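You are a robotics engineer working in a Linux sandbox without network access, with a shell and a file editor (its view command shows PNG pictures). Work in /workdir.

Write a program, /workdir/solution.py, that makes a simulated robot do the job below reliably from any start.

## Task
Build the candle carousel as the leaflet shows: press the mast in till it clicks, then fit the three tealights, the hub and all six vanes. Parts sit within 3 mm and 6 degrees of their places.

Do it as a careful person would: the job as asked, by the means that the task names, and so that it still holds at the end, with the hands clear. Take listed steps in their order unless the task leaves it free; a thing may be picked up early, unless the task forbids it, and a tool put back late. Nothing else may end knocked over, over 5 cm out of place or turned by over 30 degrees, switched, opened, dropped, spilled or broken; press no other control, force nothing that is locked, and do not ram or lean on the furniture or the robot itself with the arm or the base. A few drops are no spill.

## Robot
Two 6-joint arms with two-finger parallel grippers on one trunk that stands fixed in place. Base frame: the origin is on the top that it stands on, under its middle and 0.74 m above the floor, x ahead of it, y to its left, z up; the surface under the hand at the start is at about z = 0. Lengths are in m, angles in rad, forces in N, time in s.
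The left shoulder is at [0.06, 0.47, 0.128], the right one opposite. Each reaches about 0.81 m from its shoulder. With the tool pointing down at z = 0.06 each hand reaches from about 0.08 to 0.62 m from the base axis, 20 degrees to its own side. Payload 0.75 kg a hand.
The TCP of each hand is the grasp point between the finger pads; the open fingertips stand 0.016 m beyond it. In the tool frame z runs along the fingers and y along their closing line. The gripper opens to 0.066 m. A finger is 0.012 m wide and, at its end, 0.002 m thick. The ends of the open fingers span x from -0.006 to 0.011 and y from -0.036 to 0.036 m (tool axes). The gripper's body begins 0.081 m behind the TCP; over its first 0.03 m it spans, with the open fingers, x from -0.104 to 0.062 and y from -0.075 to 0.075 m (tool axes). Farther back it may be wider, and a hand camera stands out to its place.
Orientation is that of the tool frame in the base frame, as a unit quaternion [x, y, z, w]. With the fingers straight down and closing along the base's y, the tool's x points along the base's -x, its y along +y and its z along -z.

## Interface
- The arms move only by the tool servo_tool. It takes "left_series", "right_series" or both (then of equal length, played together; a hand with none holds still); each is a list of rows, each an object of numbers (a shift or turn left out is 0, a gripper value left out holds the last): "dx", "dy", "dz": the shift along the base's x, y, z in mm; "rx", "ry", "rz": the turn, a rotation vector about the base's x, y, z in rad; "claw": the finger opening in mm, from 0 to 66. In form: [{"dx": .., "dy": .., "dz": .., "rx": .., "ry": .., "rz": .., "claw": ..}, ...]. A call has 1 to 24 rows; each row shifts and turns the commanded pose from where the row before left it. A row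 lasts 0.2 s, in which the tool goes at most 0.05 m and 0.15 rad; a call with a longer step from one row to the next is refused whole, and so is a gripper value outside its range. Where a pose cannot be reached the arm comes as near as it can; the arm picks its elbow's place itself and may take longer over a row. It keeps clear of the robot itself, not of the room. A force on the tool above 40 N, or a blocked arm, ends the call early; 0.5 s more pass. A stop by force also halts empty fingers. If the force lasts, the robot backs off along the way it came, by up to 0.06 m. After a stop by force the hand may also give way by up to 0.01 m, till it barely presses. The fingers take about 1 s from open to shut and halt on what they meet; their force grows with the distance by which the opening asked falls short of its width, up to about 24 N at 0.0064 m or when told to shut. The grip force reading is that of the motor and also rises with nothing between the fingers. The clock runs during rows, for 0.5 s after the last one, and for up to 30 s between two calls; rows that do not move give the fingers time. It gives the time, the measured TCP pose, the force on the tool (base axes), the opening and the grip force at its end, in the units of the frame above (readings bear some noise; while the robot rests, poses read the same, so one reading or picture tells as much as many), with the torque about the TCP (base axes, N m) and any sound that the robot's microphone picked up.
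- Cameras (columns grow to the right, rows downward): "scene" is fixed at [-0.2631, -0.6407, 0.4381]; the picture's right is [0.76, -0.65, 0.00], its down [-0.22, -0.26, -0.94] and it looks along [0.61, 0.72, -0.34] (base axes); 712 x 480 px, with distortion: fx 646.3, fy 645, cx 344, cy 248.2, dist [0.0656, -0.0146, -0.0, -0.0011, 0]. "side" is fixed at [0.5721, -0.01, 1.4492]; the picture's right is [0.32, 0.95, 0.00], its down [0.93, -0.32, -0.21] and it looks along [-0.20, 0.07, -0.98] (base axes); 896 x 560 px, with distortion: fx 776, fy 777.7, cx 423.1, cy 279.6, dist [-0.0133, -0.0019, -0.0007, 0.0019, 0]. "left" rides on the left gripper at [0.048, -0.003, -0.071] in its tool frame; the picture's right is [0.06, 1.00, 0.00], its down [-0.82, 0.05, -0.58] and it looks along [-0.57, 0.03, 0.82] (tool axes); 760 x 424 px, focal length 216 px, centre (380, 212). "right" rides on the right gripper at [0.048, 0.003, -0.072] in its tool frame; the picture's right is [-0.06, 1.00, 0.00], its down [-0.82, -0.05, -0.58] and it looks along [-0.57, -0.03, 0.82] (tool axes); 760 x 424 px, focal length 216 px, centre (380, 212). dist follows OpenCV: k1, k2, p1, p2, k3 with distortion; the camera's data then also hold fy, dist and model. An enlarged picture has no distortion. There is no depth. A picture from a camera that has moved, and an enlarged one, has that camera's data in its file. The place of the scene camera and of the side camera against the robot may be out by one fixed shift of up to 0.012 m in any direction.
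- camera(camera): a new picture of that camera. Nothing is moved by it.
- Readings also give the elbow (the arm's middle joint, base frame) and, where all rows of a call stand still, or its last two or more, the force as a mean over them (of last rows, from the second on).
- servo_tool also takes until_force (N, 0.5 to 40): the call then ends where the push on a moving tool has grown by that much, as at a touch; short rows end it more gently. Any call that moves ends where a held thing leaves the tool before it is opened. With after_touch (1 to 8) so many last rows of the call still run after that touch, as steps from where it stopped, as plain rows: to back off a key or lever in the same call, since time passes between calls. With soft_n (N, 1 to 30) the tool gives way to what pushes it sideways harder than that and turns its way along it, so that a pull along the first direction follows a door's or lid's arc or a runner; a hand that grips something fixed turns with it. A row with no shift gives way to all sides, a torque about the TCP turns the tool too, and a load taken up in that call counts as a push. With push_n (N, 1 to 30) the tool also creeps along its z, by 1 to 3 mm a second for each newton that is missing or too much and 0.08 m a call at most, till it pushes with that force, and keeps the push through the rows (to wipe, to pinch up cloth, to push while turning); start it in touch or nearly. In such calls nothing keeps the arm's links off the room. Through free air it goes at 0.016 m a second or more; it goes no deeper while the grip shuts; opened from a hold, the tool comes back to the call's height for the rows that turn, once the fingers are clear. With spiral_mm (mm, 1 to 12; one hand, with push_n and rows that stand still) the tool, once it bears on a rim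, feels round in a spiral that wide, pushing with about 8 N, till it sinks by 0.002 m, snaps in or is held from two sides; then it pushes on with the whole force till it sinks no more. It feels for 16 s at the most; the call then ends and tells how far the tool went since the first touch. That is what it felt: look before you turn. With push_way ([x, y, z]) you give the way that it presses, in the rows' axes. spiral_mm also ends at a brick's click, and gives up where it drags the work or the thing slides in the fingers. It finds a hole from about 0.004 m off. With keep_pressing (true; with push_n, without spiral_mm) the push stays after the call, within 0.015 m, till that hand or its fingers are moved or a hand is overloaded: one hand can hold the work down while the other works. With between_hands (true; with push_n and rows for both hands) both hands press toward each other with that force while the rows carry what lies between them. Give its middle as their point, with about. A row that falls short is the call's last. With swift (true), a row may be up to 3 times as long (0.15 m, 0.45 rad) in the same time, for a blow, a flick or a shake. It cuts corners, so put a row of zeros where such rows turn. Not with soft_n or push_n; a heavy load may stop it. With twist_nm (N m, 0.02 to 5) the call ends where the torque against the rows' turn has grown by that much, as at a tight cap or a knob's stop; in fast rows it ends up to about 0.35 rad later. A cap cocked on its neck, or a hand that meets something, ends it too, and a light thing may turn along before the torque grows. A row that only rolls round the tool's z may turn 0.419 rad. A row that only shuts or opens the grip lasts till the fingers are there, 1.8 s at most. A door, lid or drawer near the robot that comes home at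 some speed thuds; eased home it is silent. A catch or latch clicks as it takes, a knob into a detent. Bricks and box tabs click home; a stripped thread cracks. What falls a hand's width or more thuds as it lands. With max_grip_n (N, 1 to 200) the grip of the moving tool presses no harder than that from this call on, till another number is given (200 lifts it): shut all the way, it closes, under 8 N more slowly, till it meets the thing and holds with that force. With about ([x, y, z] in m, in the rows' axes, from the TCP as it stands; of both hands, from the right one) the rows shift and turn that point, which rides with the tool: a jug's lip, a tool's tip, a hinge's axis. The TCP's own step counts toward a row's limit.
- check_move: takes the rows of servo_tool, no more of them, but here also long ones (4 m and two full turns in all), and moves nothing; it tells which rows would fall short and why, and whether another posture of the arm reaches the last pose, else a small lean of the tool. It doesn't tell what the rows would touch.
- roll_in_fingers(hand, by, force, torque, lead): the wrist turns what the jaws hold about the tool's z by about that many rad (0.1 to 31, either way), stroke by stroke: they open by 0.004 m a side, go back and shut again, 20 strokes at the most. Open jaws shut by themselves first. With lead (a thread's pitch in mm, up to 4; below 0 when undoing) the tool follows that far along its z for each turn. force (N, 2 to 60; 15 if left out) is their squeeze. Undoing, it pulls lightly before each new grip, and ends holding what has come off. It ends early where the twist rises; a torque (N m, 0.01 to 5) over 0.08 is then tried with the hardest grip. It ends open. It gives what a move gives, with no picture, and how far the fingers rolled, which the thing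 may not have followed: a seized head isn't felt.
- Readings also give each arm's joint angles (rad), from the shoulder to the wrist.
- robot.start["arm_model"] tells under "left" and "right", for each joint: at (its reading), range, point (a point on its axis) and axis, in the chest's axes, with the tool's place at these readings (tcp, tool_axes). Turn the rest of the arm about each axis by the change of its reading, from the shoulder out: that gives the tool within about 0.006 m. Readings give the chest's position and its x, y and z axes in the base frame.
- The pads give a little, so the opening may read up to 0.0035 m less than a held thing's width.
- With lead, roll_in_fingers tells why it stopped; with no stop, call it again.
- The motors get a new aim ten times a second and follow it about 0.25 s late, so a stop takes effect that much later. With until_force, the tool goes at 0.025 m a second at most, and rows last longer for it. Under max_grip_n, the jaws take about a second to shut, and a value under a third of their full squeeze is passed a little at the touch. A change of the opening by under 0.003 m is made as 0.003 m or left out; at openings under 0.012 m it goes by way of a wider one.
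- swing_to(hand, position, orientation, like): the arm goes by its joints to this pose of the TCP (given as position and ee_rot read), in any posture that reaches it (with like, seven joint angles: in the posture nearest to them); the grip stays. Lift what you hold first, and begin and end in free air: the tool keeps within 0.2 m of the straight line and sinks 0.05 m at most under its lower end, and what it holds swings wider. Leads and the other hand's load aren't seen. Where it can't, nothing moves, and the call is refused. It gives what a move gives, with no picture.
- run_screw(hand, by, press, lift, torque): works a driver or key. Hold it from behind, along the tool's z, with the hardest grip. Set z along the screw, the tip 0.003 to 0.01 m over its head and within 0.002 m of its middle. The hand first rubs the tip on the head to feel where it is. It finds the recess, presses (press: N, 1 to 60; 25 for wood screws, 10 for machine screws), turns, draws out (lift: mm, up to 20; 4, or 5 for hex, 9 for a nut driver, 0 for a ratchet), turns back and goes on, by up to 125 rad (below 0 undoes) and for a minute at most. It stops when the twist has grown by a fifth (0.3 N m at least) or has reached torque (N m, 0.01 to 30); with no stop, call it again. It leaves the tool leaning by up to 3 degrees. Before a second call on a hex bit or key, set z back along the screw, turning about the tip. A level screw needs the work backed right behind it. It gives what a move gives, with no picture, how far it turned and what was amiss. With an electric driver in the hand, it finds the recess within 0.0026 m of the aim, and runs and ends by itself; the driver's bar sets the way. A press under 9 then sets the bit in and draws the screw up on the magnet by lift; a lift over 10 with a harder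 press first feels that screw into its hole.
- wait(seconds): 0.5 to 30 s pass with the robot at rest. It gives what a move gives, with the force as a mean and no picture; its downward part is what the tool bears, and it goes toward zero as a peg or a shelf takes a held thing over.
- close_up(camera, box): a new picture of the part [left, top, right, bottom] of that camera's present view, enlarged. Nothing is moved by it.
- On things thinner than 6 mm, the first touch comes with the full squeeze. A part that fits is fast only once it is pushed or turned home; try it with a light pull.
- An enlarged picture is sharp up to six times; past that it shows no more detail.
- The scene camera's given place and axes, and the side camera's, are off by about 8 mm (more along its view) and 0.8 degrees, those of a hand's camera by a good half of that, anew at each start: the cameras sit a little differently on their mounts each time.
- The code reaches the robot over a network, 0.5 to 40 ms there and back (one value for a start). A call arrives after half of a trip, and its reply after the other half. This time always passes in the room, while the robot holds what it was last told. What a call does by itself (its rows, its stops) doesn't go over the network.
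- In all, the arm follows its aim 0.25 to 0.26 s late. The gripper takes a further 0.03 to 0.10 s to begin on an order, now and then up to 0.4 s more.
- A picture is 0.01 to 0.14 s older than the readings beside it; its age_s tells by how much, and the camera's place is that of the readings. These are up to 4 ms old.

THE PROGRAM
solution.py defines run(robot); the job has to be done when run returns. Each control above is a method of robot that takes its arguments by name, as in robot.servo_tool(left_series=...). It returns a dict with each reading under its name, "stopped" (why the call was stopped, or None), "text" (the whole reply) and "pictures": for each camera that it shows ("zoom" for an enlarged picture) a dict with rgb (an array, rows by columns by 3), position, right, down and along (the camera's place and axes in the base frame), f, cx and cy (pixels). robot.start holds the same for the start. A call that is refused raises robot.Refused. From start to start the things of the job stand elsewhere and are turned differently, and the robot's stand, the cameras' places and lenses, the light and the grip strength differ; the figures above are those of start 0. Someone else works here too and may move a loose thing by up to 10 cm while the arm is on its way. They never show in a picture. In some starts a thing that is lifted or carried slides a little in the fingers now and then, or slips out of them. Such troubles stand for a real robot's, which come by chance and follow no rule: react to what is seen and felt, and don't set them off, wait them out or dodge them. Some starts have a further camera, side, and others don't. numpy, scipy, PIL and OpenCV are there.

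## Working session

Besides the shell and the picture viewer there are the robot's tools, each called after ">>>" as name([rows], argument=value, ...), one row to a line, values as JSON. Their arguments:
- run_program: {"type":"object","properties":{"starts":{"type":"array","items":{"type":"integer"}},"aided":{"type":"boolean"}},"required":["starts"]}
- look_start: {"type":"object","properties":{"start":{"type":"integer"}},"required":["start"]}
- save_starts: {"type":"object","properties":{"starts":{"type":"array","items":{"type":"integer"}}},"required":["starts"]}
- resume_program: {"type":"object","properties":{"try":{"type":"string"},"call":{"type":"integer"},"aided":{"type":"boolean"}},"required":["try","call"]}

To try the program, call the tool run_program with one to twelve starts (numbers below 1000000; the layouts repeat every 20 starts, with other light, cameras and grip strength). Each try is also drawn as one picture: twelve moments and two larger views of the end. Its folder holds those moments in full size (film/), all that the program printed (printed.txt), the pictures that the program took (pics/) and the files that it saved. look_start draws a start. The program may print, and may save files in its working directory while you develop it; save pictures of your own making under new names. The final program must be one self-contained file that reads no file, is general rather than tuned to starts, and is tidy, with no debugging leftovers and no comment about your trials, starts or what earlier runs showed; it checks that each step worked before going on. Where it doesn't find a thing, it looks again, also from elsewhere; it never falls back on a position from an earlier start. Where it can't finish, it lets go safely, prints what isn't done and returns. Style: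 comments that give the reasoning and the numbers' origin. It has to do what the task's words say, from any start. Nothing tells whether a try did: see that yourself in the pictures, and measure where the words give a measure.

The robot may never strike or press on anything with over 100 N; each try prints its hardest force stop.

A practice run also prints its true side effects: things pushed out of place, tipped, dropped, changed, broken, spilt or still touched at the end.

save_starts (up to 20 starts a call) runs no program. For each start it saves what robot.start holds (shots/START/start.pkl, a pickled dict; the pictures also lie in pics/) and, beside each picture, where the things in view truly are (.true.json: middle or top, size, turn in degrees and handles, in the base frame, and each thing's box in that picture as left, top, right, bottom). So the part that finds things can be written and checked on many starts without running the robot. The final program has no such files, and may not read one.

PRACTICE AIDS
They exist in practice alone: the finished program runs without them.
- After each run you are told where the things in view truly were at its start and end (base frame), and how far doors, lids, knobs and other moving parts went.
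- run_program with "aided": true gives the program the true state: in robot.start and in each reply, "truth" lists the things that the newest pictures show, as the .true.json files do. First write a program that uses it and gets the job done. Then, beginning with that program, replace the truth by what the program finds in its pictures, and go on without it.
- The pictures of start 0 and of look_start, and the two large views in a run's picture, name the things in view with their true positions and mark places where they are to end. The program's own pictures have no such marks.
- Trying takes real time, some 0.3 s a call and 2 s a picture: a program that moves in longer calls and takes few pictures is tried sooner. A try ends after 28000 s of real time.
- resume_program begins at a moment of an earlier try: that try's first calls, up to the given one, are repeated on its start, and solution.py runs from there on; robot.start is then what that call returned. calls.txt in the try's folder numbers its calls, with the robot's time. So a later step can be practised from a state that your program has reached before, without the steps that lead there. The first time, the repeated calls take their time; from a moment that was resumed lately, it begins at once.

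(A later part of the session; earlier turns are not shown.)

```bash
cd /workdir; cat src/a_geom.py src/b_models.py
```

```text
import copy
import functools
import heapq
import itertools
import math

import cv2
import numpy as np
from scipy.spatial import ConvexHull, cKDTree
from scipy.spatial.transform import Rotation

cv2.setNumThreads(1)
MM = 1e-3
DEG = math.pi / 180
X, Y, Z = np.eye(3)


# --------------------------------------------------------------------------
# Rigid motions (4x4 matrices; a_b maps coordinates of frame b into frame a)
# --------------------------------------------------------------------------

def rot(vector):
    return cv2.Rodrigues(np.asarray(vector, float))[0]


def rot_vector(R):
    axis = np.array([R[2, 1] - R[1, 2], R[0, 2] - R[2, 0], R[1, 0] - R[0, 1]]) / 2
    sine, cosine = np.linalg.norm(axis), (np.trace(R) - 1) / 2
    if cosine < -0.999:
        return cv2.Rodrigues(np.ascontiguousarray(R))[0].ravel()
    return axis * (math.atan2(sine, cosine) / sine) if sine > 1e-9 else axis


def frame(R=None, p=(0, 0, 0)):
    M = np.eye(4)
    if R is not None:
        M[:3, :3] = R
    M[:3, 3] = p
    return M


def shift(x=0.0, y=0.0, z=0.0):
    return frame(None, (x, y, z))


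def turn(axis, angle):
    return frame(rot(np.asarray(axis) * angle))


def inverse(M):
    return frame(M[:3, :3].T, -M[:3, :3].T @ M[:3, 3])


def apply(M, points):
    return np.asarray(points) @ M[:3, :3].T + M[:3, 3]


def unit(v):
    return v / np.maximum(np.linalg.norm(v, axis=-1, keepdims=True), 1e-12)


def difference(A, B):
    """Shift and rotation vector, both in world axes, that take pose A to pose B."""
    return np.r_[B[:3, 3] - A[:3, 3], rot_vector(B[:3, :3] @ A[:3, :3].T)]


def moved(M, step):
    """The inverse of difference(): M shifted, and turned about its own origin."""
    return frame(rot(step[3:]) @ M[:3, :3], M[:3, 3] + step[:3])


def apart(A, B):
    d = difference(A, B)
    return np.linalg.norm(d[:3]), np.linalg.norm(d[3:])


def swing(a, b):
    """The smallest rotation that takes direction a to direction b."""
    axis = np.cross(a, b)
    if np.linalg.norm(axis) < 1e-9 and np.dot(a, b) < 0:
        return rot(math.pi * unit(np.cross(a, [0.36, 0.48, 0.8])))
    return rot(unit(axis) * math.atan2(np.linalg.norm(axis), np.dot(a, b)))


def tilt(M):
    return math.acos(np.clip(M[2, 2], -1, 1))


def yaw(M):
    return math.atan2(M[1, 0], M[0, 0])


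def level(M):
    return frame(swing(M[:3, 2], Z) @ M[:3, :3], M[:3, 3])


def orthonormal(M):
    u, _, vt = np.linalg.svd(M[:3, :3])
    return frame(u @ vt, M[:3, 3])


def heading(degrees):
    return rot(degrees * DEG * Z) @ X


def stack_dot(a, b):
    return np.einsum("...i,...i->...", a, b)


# --------------------------------------------------------------------------
# Shapes: unions of convex solids. One model serves to fit pictures, to work
# out what hides what, and to check clearances.
# --------------------------------------------------------------------------

class Solid:
    """The convex hull of some points (in mm), with its face planes and edges; see-through without a colour."""

    def __init__(self, points, colour=None, outline=True):
        points = np.asarray(points, float) * MM
        hull = ConvexHull(points)
        self.colour = colour
        self.corners = points[hull.vertices]
        _, first = np.unique(np.round(hull.equations * [1, 1, 1, 100], 4) + 0.0, axis=0, return_index=True)
        self.normals, self.offsets = hull.equations[first, :3], hull.equations[first, 3]
        self.centre = (self.corners.min(0) + self.corners.max(0)) / 2
        self.radius = np.linalg.norm(self.corners - self.centre, axis=1).max()
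        self.triangles = points[hull.simplices]
        self.triangle_normals = hull.equations[:, :3]
        self.edges = []
        for face, others in enumerate(hull.neighbors if outline else ()):
            for k, other in enumerate(others):
                n1, n2 = hull.equations[face, :3], hull.equations[other, :3]
                if other > face and n1 @ n2 < 0.9995:
                    a, b = points[np.delete(hull.simplices[face], k)]
                    # Only folds sharper than 60 degrees show reliably as a step in shade.
                    self.edges.append((a, b, n1, n2, n1 @ n2 < 0.5, colour, None))


def ring(radius, sides=32):
    angles = np.arange(sides) * 2 * math.pi / sides
    return radius * np.c_[np.cos(angles), np.sin(angles)]


def rectangle(x0, x1, y0, y1):
    return np.array([[x0, y0], [x1, y0], [x1, y1], [x0, y1]], float)


def rounded(x0, x1, y0, y1, radius):
    arc = ring(radius, 12)[:4]
    centres = rectangle(x0 + radius, x1 - radius, y0 + radius, y1 - radius)
    return np.vstack([turned(arc, (k + 2) * math.pi / 2) + centre for k, centre in enumerate(centres)])


def at_height(outline, z):
    return np.c_[outline, np.full(len(outline), float(z))]


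def prism(outline, z0, z1):
    return np.vstack([at_height(outline, z0), at_height(outline, z1)])


def chamfered(outline, z0, z1, chamfer):
    """A prism from z0 to z1 whose edges at z1 are broken."""
    return np.vstack([prism(outline, z0, z1 - math.copysign(chamfer, z1 - z0)), at_height(grown(outline, -chamfer), z1)])


def box(x0, x1, y0, y1, z0, z1):
    return prism(rectangle(x0, x1, y0, y1), z0, z1)


def lathe(profile, sides=32):
    return np.vstack([at_height(ring(r, sides), z) for r, z in profile])


def turned(outline, angle):
    c, s = math.cos(angle), math.sin(angle)
    return np.asarray(outline) @ np.array([[c, s], [-s, c]])


def grown(outline, by):
    """A counter-clockwise outline with every side moved outward."""
    along = unit(np.roll(outline, -1, 0) - outline)
    out = np.c_[along[:, 1], -along[:, 0]]
    before = np.roll(out, 1, 0)
    return outline + by * (out + before) / np.maximum(1 + stack_dot(out, before), 0.3)[:, None]


def hole_edges(outline, top, chamfer, colour):
    """The edges of a chamfered hole in a level face (mm).

    The chamfer is lit like the face, so what shows is its lower edge, or its
    upper edge where the chamfer itself is turned away from the camera.
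    """
    lower = at_height(outline, top - chamfer) * MM
    upper = at_height(grown(outline, chamfer), top) * MM
    edges = []
    for i in range(len(outline)):
        j = (i + 1) % len(outline)
        inward = np.cross(Z, unit(lower[j] - lower[i]))
        slope = unit(inward + Z)
        edges.append((lower[i], lower[j], slope, inward, True, colour, top * MM))
        edges.append((upper[i], upper[j], Z, slope, False, colour, top * MM))
    return edges


def rim_edges(outline, z, colour):
    """The rim of a level face, for things whose sides don't show reliably (mm)."""
    rim = at_height(outline, z) * MM
    return [(a, b, Z, unit(0.01 * np.cross(unit(b - a), Z) - Z), False, colour, None)
            for a, b in zip(np.roll(rim, 1, 0), rim)]


def wall_edges(outline, z, side, colour):
    """Edges that show only where the wall below (side 1) or above (-1) them is turned away from the camera (mm)."""
    rim = at_height(outline, z) * MM
    return [(a, b, side * Z, np.cross(unit(b - a), Z), False, colour, None) for a, b in zip(np.roll(rim, 1, 0), rim)]


class Shape:
    """A rigid thing, with points strewn along its edges and over its skin."""

    def __init__(self, solids, spacing, edges=()):
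        self.solids = solids
        self.opaque = [s for s in solids if s.colour]
        self.corners = np.vstack([s.corners for s in solids])
        self.centre = (self.corners.min(0) + self.corners.max(0)) / 2
        self.radius = np.linalg.norm(self.corners - self.centre, axis=1).max()
        rows = []
        for a, b, n1, n2, fold, colour, face_z in [e for s in self.opaque for e in s.edges] + list(edges):
            count = max(1, round(np.linalg.norm(b - a) / (spacing * MM)))
            along, out = unit(b - a), unit(n1 + n2)
            for t in (np.arange(count) + 0.5) / count:
                p = a + t * (b - a)
                probe = p + 0.3 * MM * out if face_z is None else np.r_[p[:2], face_z + 0.2 * MM]
                rows.append(np.r_[p, along, n1, n2, probe, fold, colour, face_z is not None])
        rows = np.array(rows).reshape(-1, 18)
        rows = rows[self.distance(rows[:, 12:15], self.opaque) > 0]
        self.points, self.along, self.normal1, self.normal2, self.probes = (rows[:, i:i + 3] for i in range(0, 15, 3))
        self.fold, self.colour, self.in_hole = rows[:, 15] > 0, rows[:, 16].astype(int), rows[:, 17] > 0

    def distance(self, points, solids=None):
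        """Signed distance of points from the shape; near corners it errs on the short side."""
        return np.min([(points @ s.normals.T + s.offsets).max(-1) for s in solids or self.solids], axis=0)

    @functools.cache
    def skin(self, spacing, visible=False):
        """Points about `spacing` mm apart all over the surface, with their normals and colours."""
        rng = np.random.default_rng(0)
        rows = []
        solids = self.opaque if visible else self.solids
        for s in solids:
            a, b, c = s.triangles.transpose(1, 0, 2)
            area = np.linalg.norm(np.cross(b - a, c - a), axis=1) / 2
            pick = rng.choice(len(area), int(8 * area.sum() / (spacing * MM) ** 2) + 8, p=area / area.sum())
            points = np.einsum("nk,nkj->nj", rng.dirichlet((1, 1, 1), len(pick)), s.triangles[pick])
            rows.append(np.c_[points, s.triangle_normals[pick], np.full(len(pick), s.colour or 0)])
        rows = np.vstack(rows)
        rows = rows[self.distance(rows[:, :3] + 0.1 * MM * rows[:, 3:6], solids) > 0]
        cells = np.c_[np.floor(rows[:, :3] / (spacing * MM)), np.round(rows[:, 3:6] * 0.8)]
        rows = rows[np.unique(cells, axis=0, return_index=True)[1]]
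        return rows[:, :3], rows[:, 3:6], rows[:, 6].astype(int)

    @functools.cache
    def outposts(self):
        """Some thirty points that span the shape."""
        points = np.vstack([self.corners, self.skin(4)[0]])
        chosen = [np.argmax(np.linalg.norm(points - self.centre, axis=1))]
        nearest = np.inf
        for _ in range(29):
            nearest = np.minimum(nearest, np.linalg.norm(points - points[chosen[-1]], axis=1))
            chosen.append(np.argmax(nearest))
        return points[chosen]

    def hides(self, eye, points):
        """Which points are hidden from the eye (both in this shape's frame)."""
        hidden = np.zeros(len(points), bool)
        rays = points - eye
        square = np.maximum(stack_dot(rays, rays), 1e-12)
        for s in self.opaque:
            to_centre = s.centre - eye
            t = np.clip(rays @ to_centre / square, 0, 1)
            miss = t * t * square - 2 * t * (rays @ to_centre) + to_centre @ to_centre
            near = np.flatnonzero((miss < s.radius ** 2) & ~hidden)
            if len(near):
                slope = rays[near] @ s.normals.T
                slope[np.abs(slope) < 1e-12] = 1e-12
                t = -(s.normals @ eye + s.offsets) / slope
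                enter = np.where(slope < 0, t, 0).max(1)
                leave = np.where(slope > 0, t, 1).min(1)
                hidden[near] = np.maximum(enter, 0) < np.minimum(leave, 1)
        return hidden
# --------------------------------------------------------------------------
# The kit and the gripper. Sizes are in mm and were measured in close-ups.
# The world frame lies on the table under the middle of the work board.
# --------------------------------------------------------------------------

TEAL, PINK, WOOD, BRASS, RED, CLEAR, WHITE, BLACK, GREY = range(1, 10)
BOARD_HALF, BOARD_TOP = np.array([0.16, 0.4]), 0.009
TABLE_HALF = np.array([0.375, 0.65])    # walls stand right behind its far edge and its left end
HOLDERS = [(x, y) for x in (-90, -15, 60) for y in (-135, -260)]
HOLDER_TOP = 26
STAND = (70, 150)
BASE_RADIUS, BASE_HEIGHT = 82.1, 20
POCKET_DEPTH = 8
HUB_TOP, SLOT_RADIUS = 14.8, 20.55
PEG_LENGTH, SHANK_HEIGHT, SHANK_WIDTH = 14, 13.4, 8.9
HALF_POCKET = np.array([(20.3, 0), (17.5, 4), (13.1, 9.1), (8.7, 13.9), (3.7, 18.5), (-1.5, 21.6), (-7, 23.1),
                        (-12.7, 22.4), (-17.4, 19.1), (-19.6, 14), (-18.9, 9.1), (-15.8, 5), (-13.5, 0)])
HALF_CUP = np.array([(18.6, 0), (15.9, 3.5), (11.5, 8.6), (7.2, 13.4), (2.2, 17.8), (-2.9, 20.6), (-8.1, 21.5),
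                     (-12.9, 20.3), (-16.5, 17.5), (-18, 13.7), (-17.7, 10), (-15.4, 5.4), (-11.2, 0)])
POCKET, CUP = (np.vstack([half, half[-2:0:-1] * [1, -1]]) for half in (HALF_POCKET, HALF_CUP))
WAX_HEIGHT, CUP_HEIGHT = 14.5, 18.4
# In the base's frame; the hearts point outward.
POCKETS = [turn(Z, k * 120 * DEG + math.pi) @ shift(0.05, 0, (BASE_HEIGHT - POCKET_DEPTH) * MM) for k in range(3)]
# In the hub's frame; a vane's frame has its origin where the peg meets the shank, x toward the petal.
SLOTS = [turn(Z, k * 60 * DEG) @ shift(SLOT_RADIUS * MM, 0, HUB_TOP * MM) for k in range(6)]
# The petal's frame in the vane's: x along its midrib, z normal to it.
PETAL = shift(0.0207, 0, 0.011) @ turn(X, 31.5 * DEG)


def board_shape():
    outline = rectangle(-160, 160, -400, 400)
    return Shape([Solid(prism(outline, 0, 9), TEAL, False)], 5, rim_edges(outline, 9, TEAL))


def blocks_shape():
    """The six vane holders and the mast's stand, which are glued to the board."""
    solids = [Solid(chamfered(rounded(-7, 7, -37, 11, 3) + at, 9, HOLDER_TOP, 0.8), WOOD) for at in HOLDERS]
    solids.append(Solid(chamfered(rounded(-16, 16, -16, 16, 3) + STAND, 9, 27, 0.8), WOOD))
    holes = [e for at in HOLDERS for e in hole_edges(rectangle(-2.8, 2.8, -3.8, 3.8) + at, HOLDER_TOP, 1.2, WOOD)]
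    return Shape(solids, 1.5, holes)


def base_shape():
    holes = hole_edges(ring(5.2, 20), BASE_HEIGHT, 1.2, WHITE)
    for pocket in POCKETS:
        holes += hole_edges(turned(POCKET + [50, 0], yaw(pocket)), BASE_HEIGHT, 1.15, WHITE)
    return Shape([Solid(prism(ring(BASE_RADIUS, 48), 0, BASE_HEIGHT), WHITE)], 2, holes)


def mast_shape():
    return Shape([Solid(lathe([(4, 0), (5, 1), (5, 14.5)], 24), BRASS),
                  Solid(lathe([(11, 14), (11, 16.8), (6.3, 21.6)], 24), BRASS),
                  Solid(lathe([(6.25, 15), (6.25, 128), (4.2, 130)], 24), BRASS),
                  Solid(lathe([(2, 129), (2, 147), (0.3, 150)], 12), GREY)], 1.5)


def hub_shape():
    slot = rectangle(SLOT_RADIUS - 3.7, SLOT_RADIUS + 3.7, -2.75, 2.75)
    holes = [e for k in range(6) for e in hole_edges(turned(slot, k * 60 * DEG), HUB_TOP, 1.25, WOOD)]
    return Shape([Solid(chamfered(ring(28.1, 48), 0, HUB_TOP, 1), WOOD),
                  Solid(lathe([(7.5, 5), (7.5, 30.5), (4.9, 33.7), (3.7, 34)], 24), WOOD)], 1, holes)


def vane_shape():
    t = np.arange(28) * 2 * math.pi / 28
    petal = np.c_[33 * (1 - np.cos(t)), 16.43 * np.sin(t) * (1 - 0.3 * np.cos(t))]
    return Shape([Solid(box(-4.45, 35.5, -SHANK_WIDTH / 2, SHANK_WIDTH / 2, 0, SHANK_HEIGHT), WOOD),
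                  Solid(chamfered(rectangle(-3.5, 3.5, -2.5, 2.5), 1, -PEG_LENGTH, 1), WOOD),
                  Solid(apply(PETAL, prism(petal, -0.85, 0.85) * MM) / MM, PINK)], 1)


def tealight_shape():
    """Red wax in a clear, tapering cup. The bright red ends at the wax's far edge, and at the cup's near rim."""
    halves = (slice(0, 13), list(range(12, 24)) + [0])
    edges = (wall_edges(CUP, WAX_HEIGHT, 1, RED) + wall_edges(CUP, CUP_HEIGHT, -1, RED)
             + wall_edges(grown(CUP, 1.2), CUP_HEIGHT, 1, CLEAR) + wall_edges(grown(CUP, -1), 0, -1, CLEAR))
    return Shape([Solid(prism(grown(CUP, 0.3)[half], 0, CUP_HEIGHT), None, False) for half in halves]
                 + [Solid(prism(grown(CUP, -1)[half], 1, WAX_HEIGHT), RED, False) for half in halves]
                 + [Solid(prism(ring(0.8, 6), WAX_HEIGHT, 24), None, False)], 1, edges)


TIP = np.array([0.00355, 0, 0.0157])    # between the ends of the fingers, in the tool frame
WIDE_OPEN = 0.066


def finger_section(z):
    """A finger tapers to 10 x 1.6 mm; its inner face leans by 6 degrees, so that the tips meet first."""
    back = TIP[2] / MM - z
    return at_height(rectangle(-1.4 - 0.377 * back, 8.5 + 0.199 * back, 0.108 * back, 1.6 + 0.448 * back), z)


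@functools.cache
def fingers_shape(opening_mm):
    solids = []
    for side in (1, -1):
        def placed(points):
            return (points + [0, opening_mm / 2, 0]) * [1, side, 1]
        end = Solid(placed(np.vstack([finger_section(15.7), finger_section(-26)])), BLACK)
        end.edges = [e[:4] + (False,) + e[5:] for e in end.edges if max(e[0][2], e[1][2]) > 0]
        shoulder = np.vstack([finger_section(-26), at_height(rectangle(-24, 21.5, 6, 25.5), -42)])
        heel = np.vstack([shoulder[4:], box(-27.5, 30, 7.3, 29, -63, -51)])
        solids += [end] + [Solid(placed(p), BLACK, False) for p in (shoulder, heel, box(-20, 22, 8.4, 29, -82, -62))]
    return Shape(solids, 1.5)


def gripper_shape():
    """Rail, motor, wrist, hand camera with its stalk, and the housing opposite to it."""
    boxes = [(-40, 32, -75, 75, -108, -80), (-42, 34, -24, 24, -146, -108), (-40, 40, -40, 40, -230, -146),
             (39, 63, -11, 11, -100, -73), (30, 42, -4, 4, -92, -82),
             (-105, -56, -24, 24, -138, -84), (-60, -38, -16, 16, -134, -106)]
    return Shape([Solid(box(*b), BLACK, False) for b in boxes], 1)


BOARD, BLOCKS, BASE, MAST, HUB, VANE, TEALIGHT, GRIPPER = (
    board_shape(), blocks_shape(), base_shape(), mast_shape(), hub_shape(), vane_shape(), tealight_shape(),
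    gripper_shape())
SHAPES = {"mast": MAST, "tealight": TEALIGHT, "hub": HUB, "vane": VANE}
# The point of each part that enters its seat first.
MAST.entry, TEALIGHT.entry, HUB.entry, VANE.entry = np.zeros(3), np.zeros(3), np.zeros(3), -PEG_LENGTH * MM * Z
# The share of a thing's outline that a true fit finds at the least; brass and glass show theirs poorly.
BASE.least_share, HUB.least_share, VANE.least_share, TEALIGHT.least_share, MAST.least_share = 0.55, 0.55, 0.52, 0.45, 0.4
```

```bash
cd /workdir; cat src/c_vision.py src/d_kinematics.py
```

```text
# --------------------------------------------------------------------------
# Pictures: colours, and fitting shapes to the edges that a picture shows
# --------------------------------------------------------------------------

def ramp(value, low, high):
    return np.clip((value - low) / (high - low), 0, 1)


def chroma(rgb):
    """log(R/G) and log(B/G), which hardly change with brightness; +8 tames the grain in shadows."""
    logs = np.log(rgb + np.float32(8))
    return logs[..., 0] - logs[..., 1], logs[..., 2] - logs[..., 1]


def likeness(colour, rgb, cast):
    """How much pixels look like a material, from 0 to 1.

    In chroma() the board lies at (-0.33, 0), petals near (0.42, 0.15), wood
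    near (0.27, -0.38), brass near (0.23, -0.9) and wax near (1.2, 0.27).
    """
    a, b = chroma(rgb)
    a, b = a - cast[0], b - cast[1]
    bright = np.maximum(np.maximum(rgb[..., 0], rgb[..., 1]), rgb[..., 2])
    if colour == TEAL:
        return ramp(-a, 0.10, 0.20) * ramp(-np.abs(b), -0.3, -0.2) * ramp(bright, 20, 35)
    if colour == PINK:
        return ramp(a, 0.05, 0.16) * ramp(b - 0.12 * a, 0.0, 0.045) * ramp(-a, -0.9, -0.7) * ramp(bright, 25, 45)
    if colour == WOOD:
        return ramp(-b, 0.13, 0.24) * ramp(a, -0.03, 0.08) * ramp(bright, 25, 45)
    if colour == BRASS:
        return 0.15 + 0.85 * ramp(-b, 0.2, 0.55)      # its edges mirror what is around
    if colour == CLEAR:
        return ramp(a, -0.22, -0.08) * np.maximum(ramp(a, 0.1, 0.3), ramp(-bright, -170, -130))
    if colour == RED:
        return ramp(a, 0.55, 0.85) * ramp(b, -0.2, -0.05)
    grey = ramp(-np.hypot(a, b), -0.24, -0.14)
    if colour == BLACK:
        return ramp(-np.hypot(a, b), -0.35, -0.22) * ramp(-bright, -105, -75) * ramp(a, -0.2, -0.1)
    return grey * ramp(bright, 50, 90) if colour == WHITE else grey


def colour_cast(rgb):
    """The camera's colour cast, from how the board departs from its usual colour."""
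    pixels = rgb[::3, ::3].reshape(-1, 3).astype(np.float32)
    a, b = chroma(pixels)
    teal = (a < -0.17) & (np.abs(b) < 0.25) & (pixels[:, 1] > 60)
    return (np.median(a[teal]) + 0.33, np.median(b[teal])) if teal.sum() > 300 else None


class Thing:
    def __init__(self, name, shape, pose):
        self.name, self.shape, self.pose = name, shape, pose
        self.information = prior(2 * MM, 2 * DEG)


def unhidden(eye, points, things):
    """Which world points no thing hides from the eye."""
    seen = np.ones(len(points), bool)
    # Stop a little short, or what a thing rests on would hide the edges that touch it.
    points = points + 1.5 * MM * unit(eye - points)
    rays = points - eye
    square = stack_dot(rays, rays)
    for thing in things:
        centre = apply(thing.pose, thing.shape.centre) - eye
        t = np.clip(rays @ centre / square, 0, 1)
        near = seen & (t * t * square - 2 * t * (rays @ centre) + centre @ centre < thing.shape.radius ** 2)
        if near.any():
            back = inverse(thing.pose)
            seen[near] = ~thing.shape.hides(apply(back, eye), apply(back, points[near]))
    return seen


class View:
    """A picture, with the pose of its camera (x right, y down, z along the view)."""

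    def __init__(self, picture, pose, cast):
        self.rgb = np.ascontiguousarray(picture["rgb"], np.uint8)
        self.f, self.middle = float(picture["f"]), np.array([picture["cx"], picture["cy"]], float) - 0.5
        self.size = np.array(self.rgb.shape[1::-1])
        self.pose, self.cast = pose, cast
        self.blockers = []      # the robot's own parts, where they stood when this was taken
        self.masks = {}
        self._smooth = None

    @property
    def smooth(self):
        if self._smooth is None:
            self._smooth = cv2.GaussianBlur(self.rgb, (0, 0), 0.6)
        return self._smooth

    def project(self, points):
        local = (np.asarray(points) - self.pose[:3, 3]) @ self.pose[:3, :3]
        depth = local[..., 2]
        return self.f * local[..., :2] / np.maximum(depth, 1e-4)[..., None] + self.middle, depth

    def inside(self, pixels, depth, margin=2):
        return (depth > 0.01) & np.all((pixels > margin) & (pixels < self.size - 1 - margin), axis=-1)

    def rays(self, pixels):
        flat = (np.asarray(pixels, float) - self.middle) / self.f
        return unit(np.concatenate([flat, np.ones(flat.shape[:-1] + (1,))], -1) @ self.pose[:3, :3].T)

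    def on_plane(self, pixels, z):
        rays = self.rays(pixels)
        return self.pose[:3, 3] + rays * ((z - self.pose[2, 3]) / np.minimum(rays[..., 2], -1e-3))[..., None]

    def mask(self, colour):
        if colour not in self.masks:
            like = likeness(colour, self.smooth.astype(np.float32), self.cast)
            self.masks[colour] = (like * 255).astype(np.uint8)
        return self.masks[colour]

    def sample(self, pixels):
        grid = np.asarray(pixels, np.float32)
        return cv2.remap(self.smooth, grid[..., 0], grid[..., 1], cv2.INTER_LINEAR,
                         borderMode=cv2.BORDER_REPLICATE).astype(np.float32)

    def unhidden(self, points, things):
        return unhidden(self.pose[:3, 3], points, list(things) + self.blockers)

    def forget(self):
        """Free the memory that can be worked out again."""
        self.masks, self._smooth = {}, None


def visible_edges(view, thing, others, limit=450):
    """Edge points of a thing that should show: world points, pixels, outward picture normals, ..."""
    shape, R = thing.shape, thing.pose[:3, :3]
    to_eye = unit(apply(inverse(thing.pose), view.pose[:3, 3]) - shape.points)
    face1, face2 = stack_dot(to_eye, shape.normal1), stack_dot(to_eye, shape.normal2)
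    outline = face1 * face2 < 0
    # A fold counts only where both faces show some width.
    index = np.flatnonzero(outline | (shape.fold & (np.minimum(face1, face2) > 0.2)))
    points = apply(thing.pose, shape.points[index])
    pixels, depth = view.project(points)
    keep = view.inside(pixels, depth)
    keep[keep] = view.unhidden(apply(thing.pose, shape.probes[index[keep]]), [thing] + list(others))
    keep = np.flatnonzero(keep)
    if len(keep) > limit:
        keep = keep[np.linspace(0, len(keep) - 1, limit).astype(int)]
    index, points, pixels, depth = index[keep], points[keep], pixels[keep], depth[keep]
    along = view.project(points + 0.1 * MM * shape.along[index] @ R.T)[0] - pixels
    normals = unit(np.c_[along[:, 1], -along[:, 0]])
    out = view.project(points + 0.1 * MM * (shape.normal1[index] + shape.normal2[index]) @ R.T)[0] - pixels
    normals *= np.where(stack_dot(normals, out) < 0, -1, 1)[:, None]
    return points, pixels, normals, depth, index, outline[index]


def match_edges(view, thing, others, reach):
    """Look across every visible model edge, up to `reach` (m), for the real one."""
    points, pixels, normals, depth, index, outline = visible_edges(view, thing, others)
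    if len(points) < 3:
        return None
    shape = thing.shape
    span = np.clip(reach * view.f / depth, 2.0, 60.0)
    steps = np.arange(-int(span.max()) - 4, int(span.max()) + 5)
    across = pixels[:, None] + steps[None, :, None] * normals[:, None]
    sideways = np.c_[-normals[:, 1], normals[:, 0]][:, None]
    rgb = (view.sample(across - sideways) + view.sample(across) + view.sample(across + sideways)) / 3
    step = np.linalg.norm(rgb[:, 2:] - rgb[:, :-2], axis=2) / 2
    like = np.empty(rgb.shape[:2], np.float32)
    colours = shape.colour[index]
    for colour in np.unique(colours):
        like[colours == colour] = likeness(colour, rgb[colours == colour], view.cast)
    # Columns from here on stand for steps[3:-3].
    before, here, after = step[:, 1:-3], step[:, 2:-2], step[:, 3:-1]
    inner, outer = (like[:, :-6] + like[:, 1:-5]) / 2, (like[:, 5:-1] + like[:, 6:]) / 2
    brightness = rgb.sum(2)
    darker = brightness[:, 5:-1] < brightness[:, 1:-5]
    plausible = np.where(outline[:, None], (0.04 + inner) * (1.25 - outer), 0.3 * inner * outer)
    plausible = np.where(shape.in_hole[index, None], inner * darker, plausible)
    # The fingers' own outline is no edge of anything behind them.
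    if BLACK not in colours:
        black = likeness(BLACK, rgb, view.cast) * ramp(-brightness, -170, -120)
        plausible *= np.where(shape.in_hole[index, None], 1, 1 - 0.9 * black[:, 6:])
    strength = here / (here + 5) * plausible * (here >= before) * (here > after) * (here > 1.5)
    offsets = steps[3:-3]
    nearness = np.exp(-(offsets / span[:, None]) ** 2) * (np.abs(offsets) <= span[:, None])
    rows, best = np.arange(len(points)), np.argmax(strength * nearness, axis=1)
    b, h, a = before[rows, best], here[rows, best], after[rows, best]
    offset = offsets[best] + np.clip((a - b) / (2 * np.maximum(2 * h - a - b, 1e-3)), -0.5, 0.5)
    weight = np.clip(strength[rows, best] * 1.5, 0, 1) * (nearness[rows, best] > 0)
    return dict(view=view, thing=thing, local=shape.points[index], normals=normals, weight=weight, span=span,
                goal=stack_dot(normals, pixels) + offset, outline=outline, colours=colours, depth=depth)


def edge_rows(match, pivot):
    """Misfit (px) of matched edges, and its change with a small motion of the thing about a pivot."""
    view, normals = match["view"], match["normals"]
    points = apply(match["thing"].pose, match["local"])
    pixels, depth = view.project(points)
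    flat = (pixels - view.middle) / view.f
    slope = np.c_[normals, -stack_dot(normals, flat)] @ view.pose[:3, :3].T * (view.f / depth)[:, None]
    return match["goal"] - stack_dot(normals, pixels), np.c_[slope, np.cross(points - pivot, slope)]


class Fit:
    """The outcome of a fit: the share of the outline found, how many of its points should show, the certainty."""

    def __init__(self, share=0.0, count=0, information=None, matches=()):
        self.share, self.count, self.matches = share, count, matches
        self.agreement = np.mean(np.concatenate([m["good"] * m["weight"] for m in matches])) if matches else 0.0
        self.information = np.zeros((6, 6)) if information is None else information

    def doubt(self):
        """Standard deviation of the place (m) and the turn (rad), in their worst directions."""
        spread = np.linalg.inv(self.information + np.diag([1e2] * 3 + [1.0] * 3))
        return tuple(math.sqrt(np.linalg.eigvalsh(spread[s, s])[-1]) for s in (slice(0, 3), slice(3, 6)))


def prior(place, angle):
    """Information matrix of a belief with these standard deviations (one number, or one per axis)."""
    return np.diag(1 / np.r_[np.broadcast_to(place, 3), np.broadcast_to(angle, 3)] ** 2)


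def fit_edges(pairs, movers, scene, reaches, belief, expected=None):
    """Move `movers` (things, or views) as one body till the (view, thing) pairs agree.

    `reaches` are the search widths (mm) of the rounds. `belief` is the
    information that the first mover has the `expected` pose (or its present one).
    """
    lead = movers[0]
    expected = lead.pose.copy() if expected is None else expected
    sign = -1 if isinstance(lead, View) else 1
    matches, information = [], np.zeros((6, 6))
    for reach in reaches:
        matches = [match_edges(view, thing, [t for t in scene if t is not thing], reach * MM) for view, thing in pairs]
        matches = [m for m in matches if m]
        if not matches:
            return Fit()
        for narrowing in (1.0, 0.7, 0.5):
            information, pull = np.zeros((6, 6)), np.zeros(6)
            for m in matches:
                misfit, jacobian = edge_rows(m, lead.pose[:3, 3])
                width = np.maximum(m["span"] * narrowing, 1.3)
                # An edge is good to about a third of a pixel and 0.15 mm of model, and
                # neighbouring points err alike, so that about six of them count as one.
                variance = 6 * (0.35 ** 2 + (0.15 * MM * m["view"].f / m["depth"]) ** 2)
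                weight = m["weight"] * np.clip(1 - (misfit / width) ** 2, 0, 1) ** 2 / variance
                information += jacobian.T @ (jacobian * weight[:, None])
                pull += sign * jacobian.T @ (weight * misfit)
            step = np.linalg.solve(information + belief, pull + belief @ difference(lead.pose, expected))
            pivot = lead.pose[:3, 3]
            motion = frame(rot(step[3:]), pivot + step[:3]) @ shift(*-pivot)
            for mover in movers:
                mover.pose = motion @ mover.pose
    found = count = 0
    for m in matches:
        tolerance = np.maximum(1.0, 0.45 * MM * m["view"].f / m["depth"])
        m["good"] = (np.abs(edge_rows(m, lead.pose[:3, 3])[0]) < tolerance) & (m["weight"] > 0.1)
        found, count = found + m["good"][m["outline"]].sum(), count + m["outline"].sum()
    return Fit(found / max(count, 1), count, information, matches)
# --------------------------------------------------------------------------
# The arms' geometry (reduced from robot.start["arm_model"]) and its errors
# --------------------------------------------------------------------------

SIDE = {"left": -1, "right": 1}
UPPER_ARM = np.array([0.06, 0, 0.3])
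FOREARM, WRIST_TO_TCP = 0.3, 0.1997
# Waist, shoulder, elbow, forearm roll, wrist pitch, wrist roll. The waist could go on, but
# beyond 1.336 rad check_move says that the arm would meet the robot's body.
LOWEST = np.array([-1.336, -1.815, 0.035, -3.054, -1.832, -3.054])
HIGHEST = np.array([1.336, 1.221, 3.106, 3.054, 2.199, 3.054])
END_MARGIN = np.array([0.025, 0.07, 0.07, 0.07, 0.07, 0.07])    # left free for corrections
DOWN = np.diag([-1.0, 1.0, -1.0])


def about(axis, angles):
    """Stacked rotations about the y (1) or z (2) axis."""
    R = np.zeros(np.shape(angles) + (3, 3))
    i, j = (axis + 1) % 3, (axis + 2) % 3
    R[..., axis, axis] = 1
    R[..., i, i] = R[..., j, j] = np.cos(angles)
    R[..., j, i] = np.sin(angles)
    R[..., i, j] = -R[..., j, i]
    return R


def links(base, q):
    """Poses of the upper arm, forearm, wrist link and tool, for one set of angles or a stack of them."""
    q = np.asarray(q, float)
    poses = np.zeros(q.shape[:-1] + (4, 4, 4))
    poses[..., 3, 3] = 1
    upper = about(2, q[..., 0]) @ about(1, q[..., 1])
    fore = upper @ about(1, q[..., 2]) @ about(2, q[..., 3])
    wrist = fore @ about(1, q[..., 4])
    for k, R in enumerate((upper, fore, wrist, wrist @ about(2, q[..., 5]))):
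        poses[..., k, :3, :3] = R
    poses[..., 1, :3, 3] = upper @ UPPER_ARM
    poses[..., 2, :3, 3] = poses[..., 1, :3, 3] + FOREARM * fore[..., 2]
    poses[..., 3, :3, 3] = poses[..., 2, :3, 3] + WRIST_TO_TCP * wrist[..., 2]
    return base @ poses


def solve(base, poses, flip=1):
    """Joint angles (elbow up) for tool poses; NaN out of reach. `flip` is the sign of the wrist pitch."""
    poses = inverse(base) @ poses
    wrist = poses[..., :3, 3] - WRIST_TO_TCP * poses[..., :3, 2]
    upper, crank = np.linalg.norm(UPPER_ARM), math.atan2(UPPER_ARM[0], UPPER_ARM[2])
    cosine = (stack_dot(wrist, wrist) - upper ** 2 - FOREARM ** 2) / (2 * upper * FOREARM)
    bend = np.arccos(np.where(np.abs(cosine) < 1, cosine, np.nan))
    waist = np.arctan2(wrist[..., 1], wrist[..., 0])
    lean = (np.arctan2(np.hypot(wrist[..., 0], wrist[..., 1]), wrist[..., 2])
            - np.arctan2(FOREARM * np.sin(bend), upper + FOREARM * cosine))
    W = np.swapaxes(about(2, waist) @ about(1, lean + bend), -1, -2) @ poses[..., :3, :3]
    return np.stack([waist, lean - crank, bend + crank, np.arctan2(flip * W[..., 1, 2], flip * W[..., 0, 2]),
                     flip * np.arccos(np.clip(W[..., 2, 2], -1, 1)),
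                     np.arctan2(flip * W[..., 2, 1], -flip * W[..., 2, 0])], axis=-1)


class Calibration:
    """Where an arm truly is when its motors read given angles.

    The readings are off by degrees, but steadily so: a displaced shoulder, an
    offset in each joint and a displaced camera explain them to about half a
    millimetre. These 18 numbers are fitted to camera poses measured against
    the board, and to the fingers as their own camera sees them.
    """

    # Joint offsets; the shoulder's place and turn (wide where they also take up the first guess
    # at the board's place); the camera's place and turn on the hand.
    SPREAD = np.r_[0.01, 0.02, 0.02, 0.05, 0.05, 0.05, 0.02, 0.02, 0.008, 0.01, 0.01, 0.05, [0.003] * 3, [0.02] * 3]

    def __init__(self, base, mount):
        self.nominal_base, self.nominal_mount = base, mount
        self.sightings = []     # (angles as read, camera pose, information)
        self.finger_sighting = None
        self.spread = np.diag(self.SPREAD ** 2)
        self.adopt(np.zeros(18))

    def adopt(self, errors):
        self.errors, self.offsets = errors, errors[:6]
        self.base, self.mount = moved(self.nominal_base, errors[6:12]), moved(self.nominal_mount, errors[12:])

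    def tool(self, read_angles):
        return links(self.base, read_angles + self.offsets)[..., 3, :, :]

    def misfits(self, errors):
        self.adopt(errors)
        cameras = self.tool(np.array([s[0] for s in self.sightings]).reshape(-1, 6)) @ self.mount
        rows = [difference(s[1], camera) for s, camera in zip(self.sightings, cameras)]
        if self.finger_sighting:
            rows.append(difference(self.finger_sighting[0], self.mount))
        return np.array(rows)

    def refit(self):
        """Least squares in which a sighting counts the less, the worse it agrees with the others."""
        floor = np.diag([0.35 * MM] * 3 + [0.06 * DEG] * 3) ** 2
        spreads = [np.linalg.inv(s[2] + np.eye(6)) + floor for s in self.sightings]
        if self.finger_sighting:
            spreads.append(np.linalg.inv(self.finger_sighting[1] + np.eye(6)) + floor / 4)
        information, errors = np.linalg.inv(spreads), self.errors
        for _ in range(2):
            misfit = self.misfits(errors)
            slope = np.stack([(self.misfits(errors + 1e-5 * e) - misfit) / 1e-5 for e in np.eye(18)], axis=-1)
            weights, weighted = np.ones(len(misfit)), information @ slope
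            for _ in range(15):
                normal = np.einsum("n,nij,nik->jk", weights, slope, weighted) + np.diag(self.SPREAD ** -2)
                pull = np.einsum("n,nij,ni->j", weights, weighted, misfit) + errors / self.SPREAD ** 2
                step = -np.linalg.solve(normal, pull)
                left = misfit + slope @ step
                self.disagreement = np.einsum("ni,nij,nj->n", left, information, left) / 6
                weights = 1 / (1 + self.disagreement / 3)
            errors = errors + step
        self.spread = np.linalg.inv(normal)
        self.adopt(errors)
```

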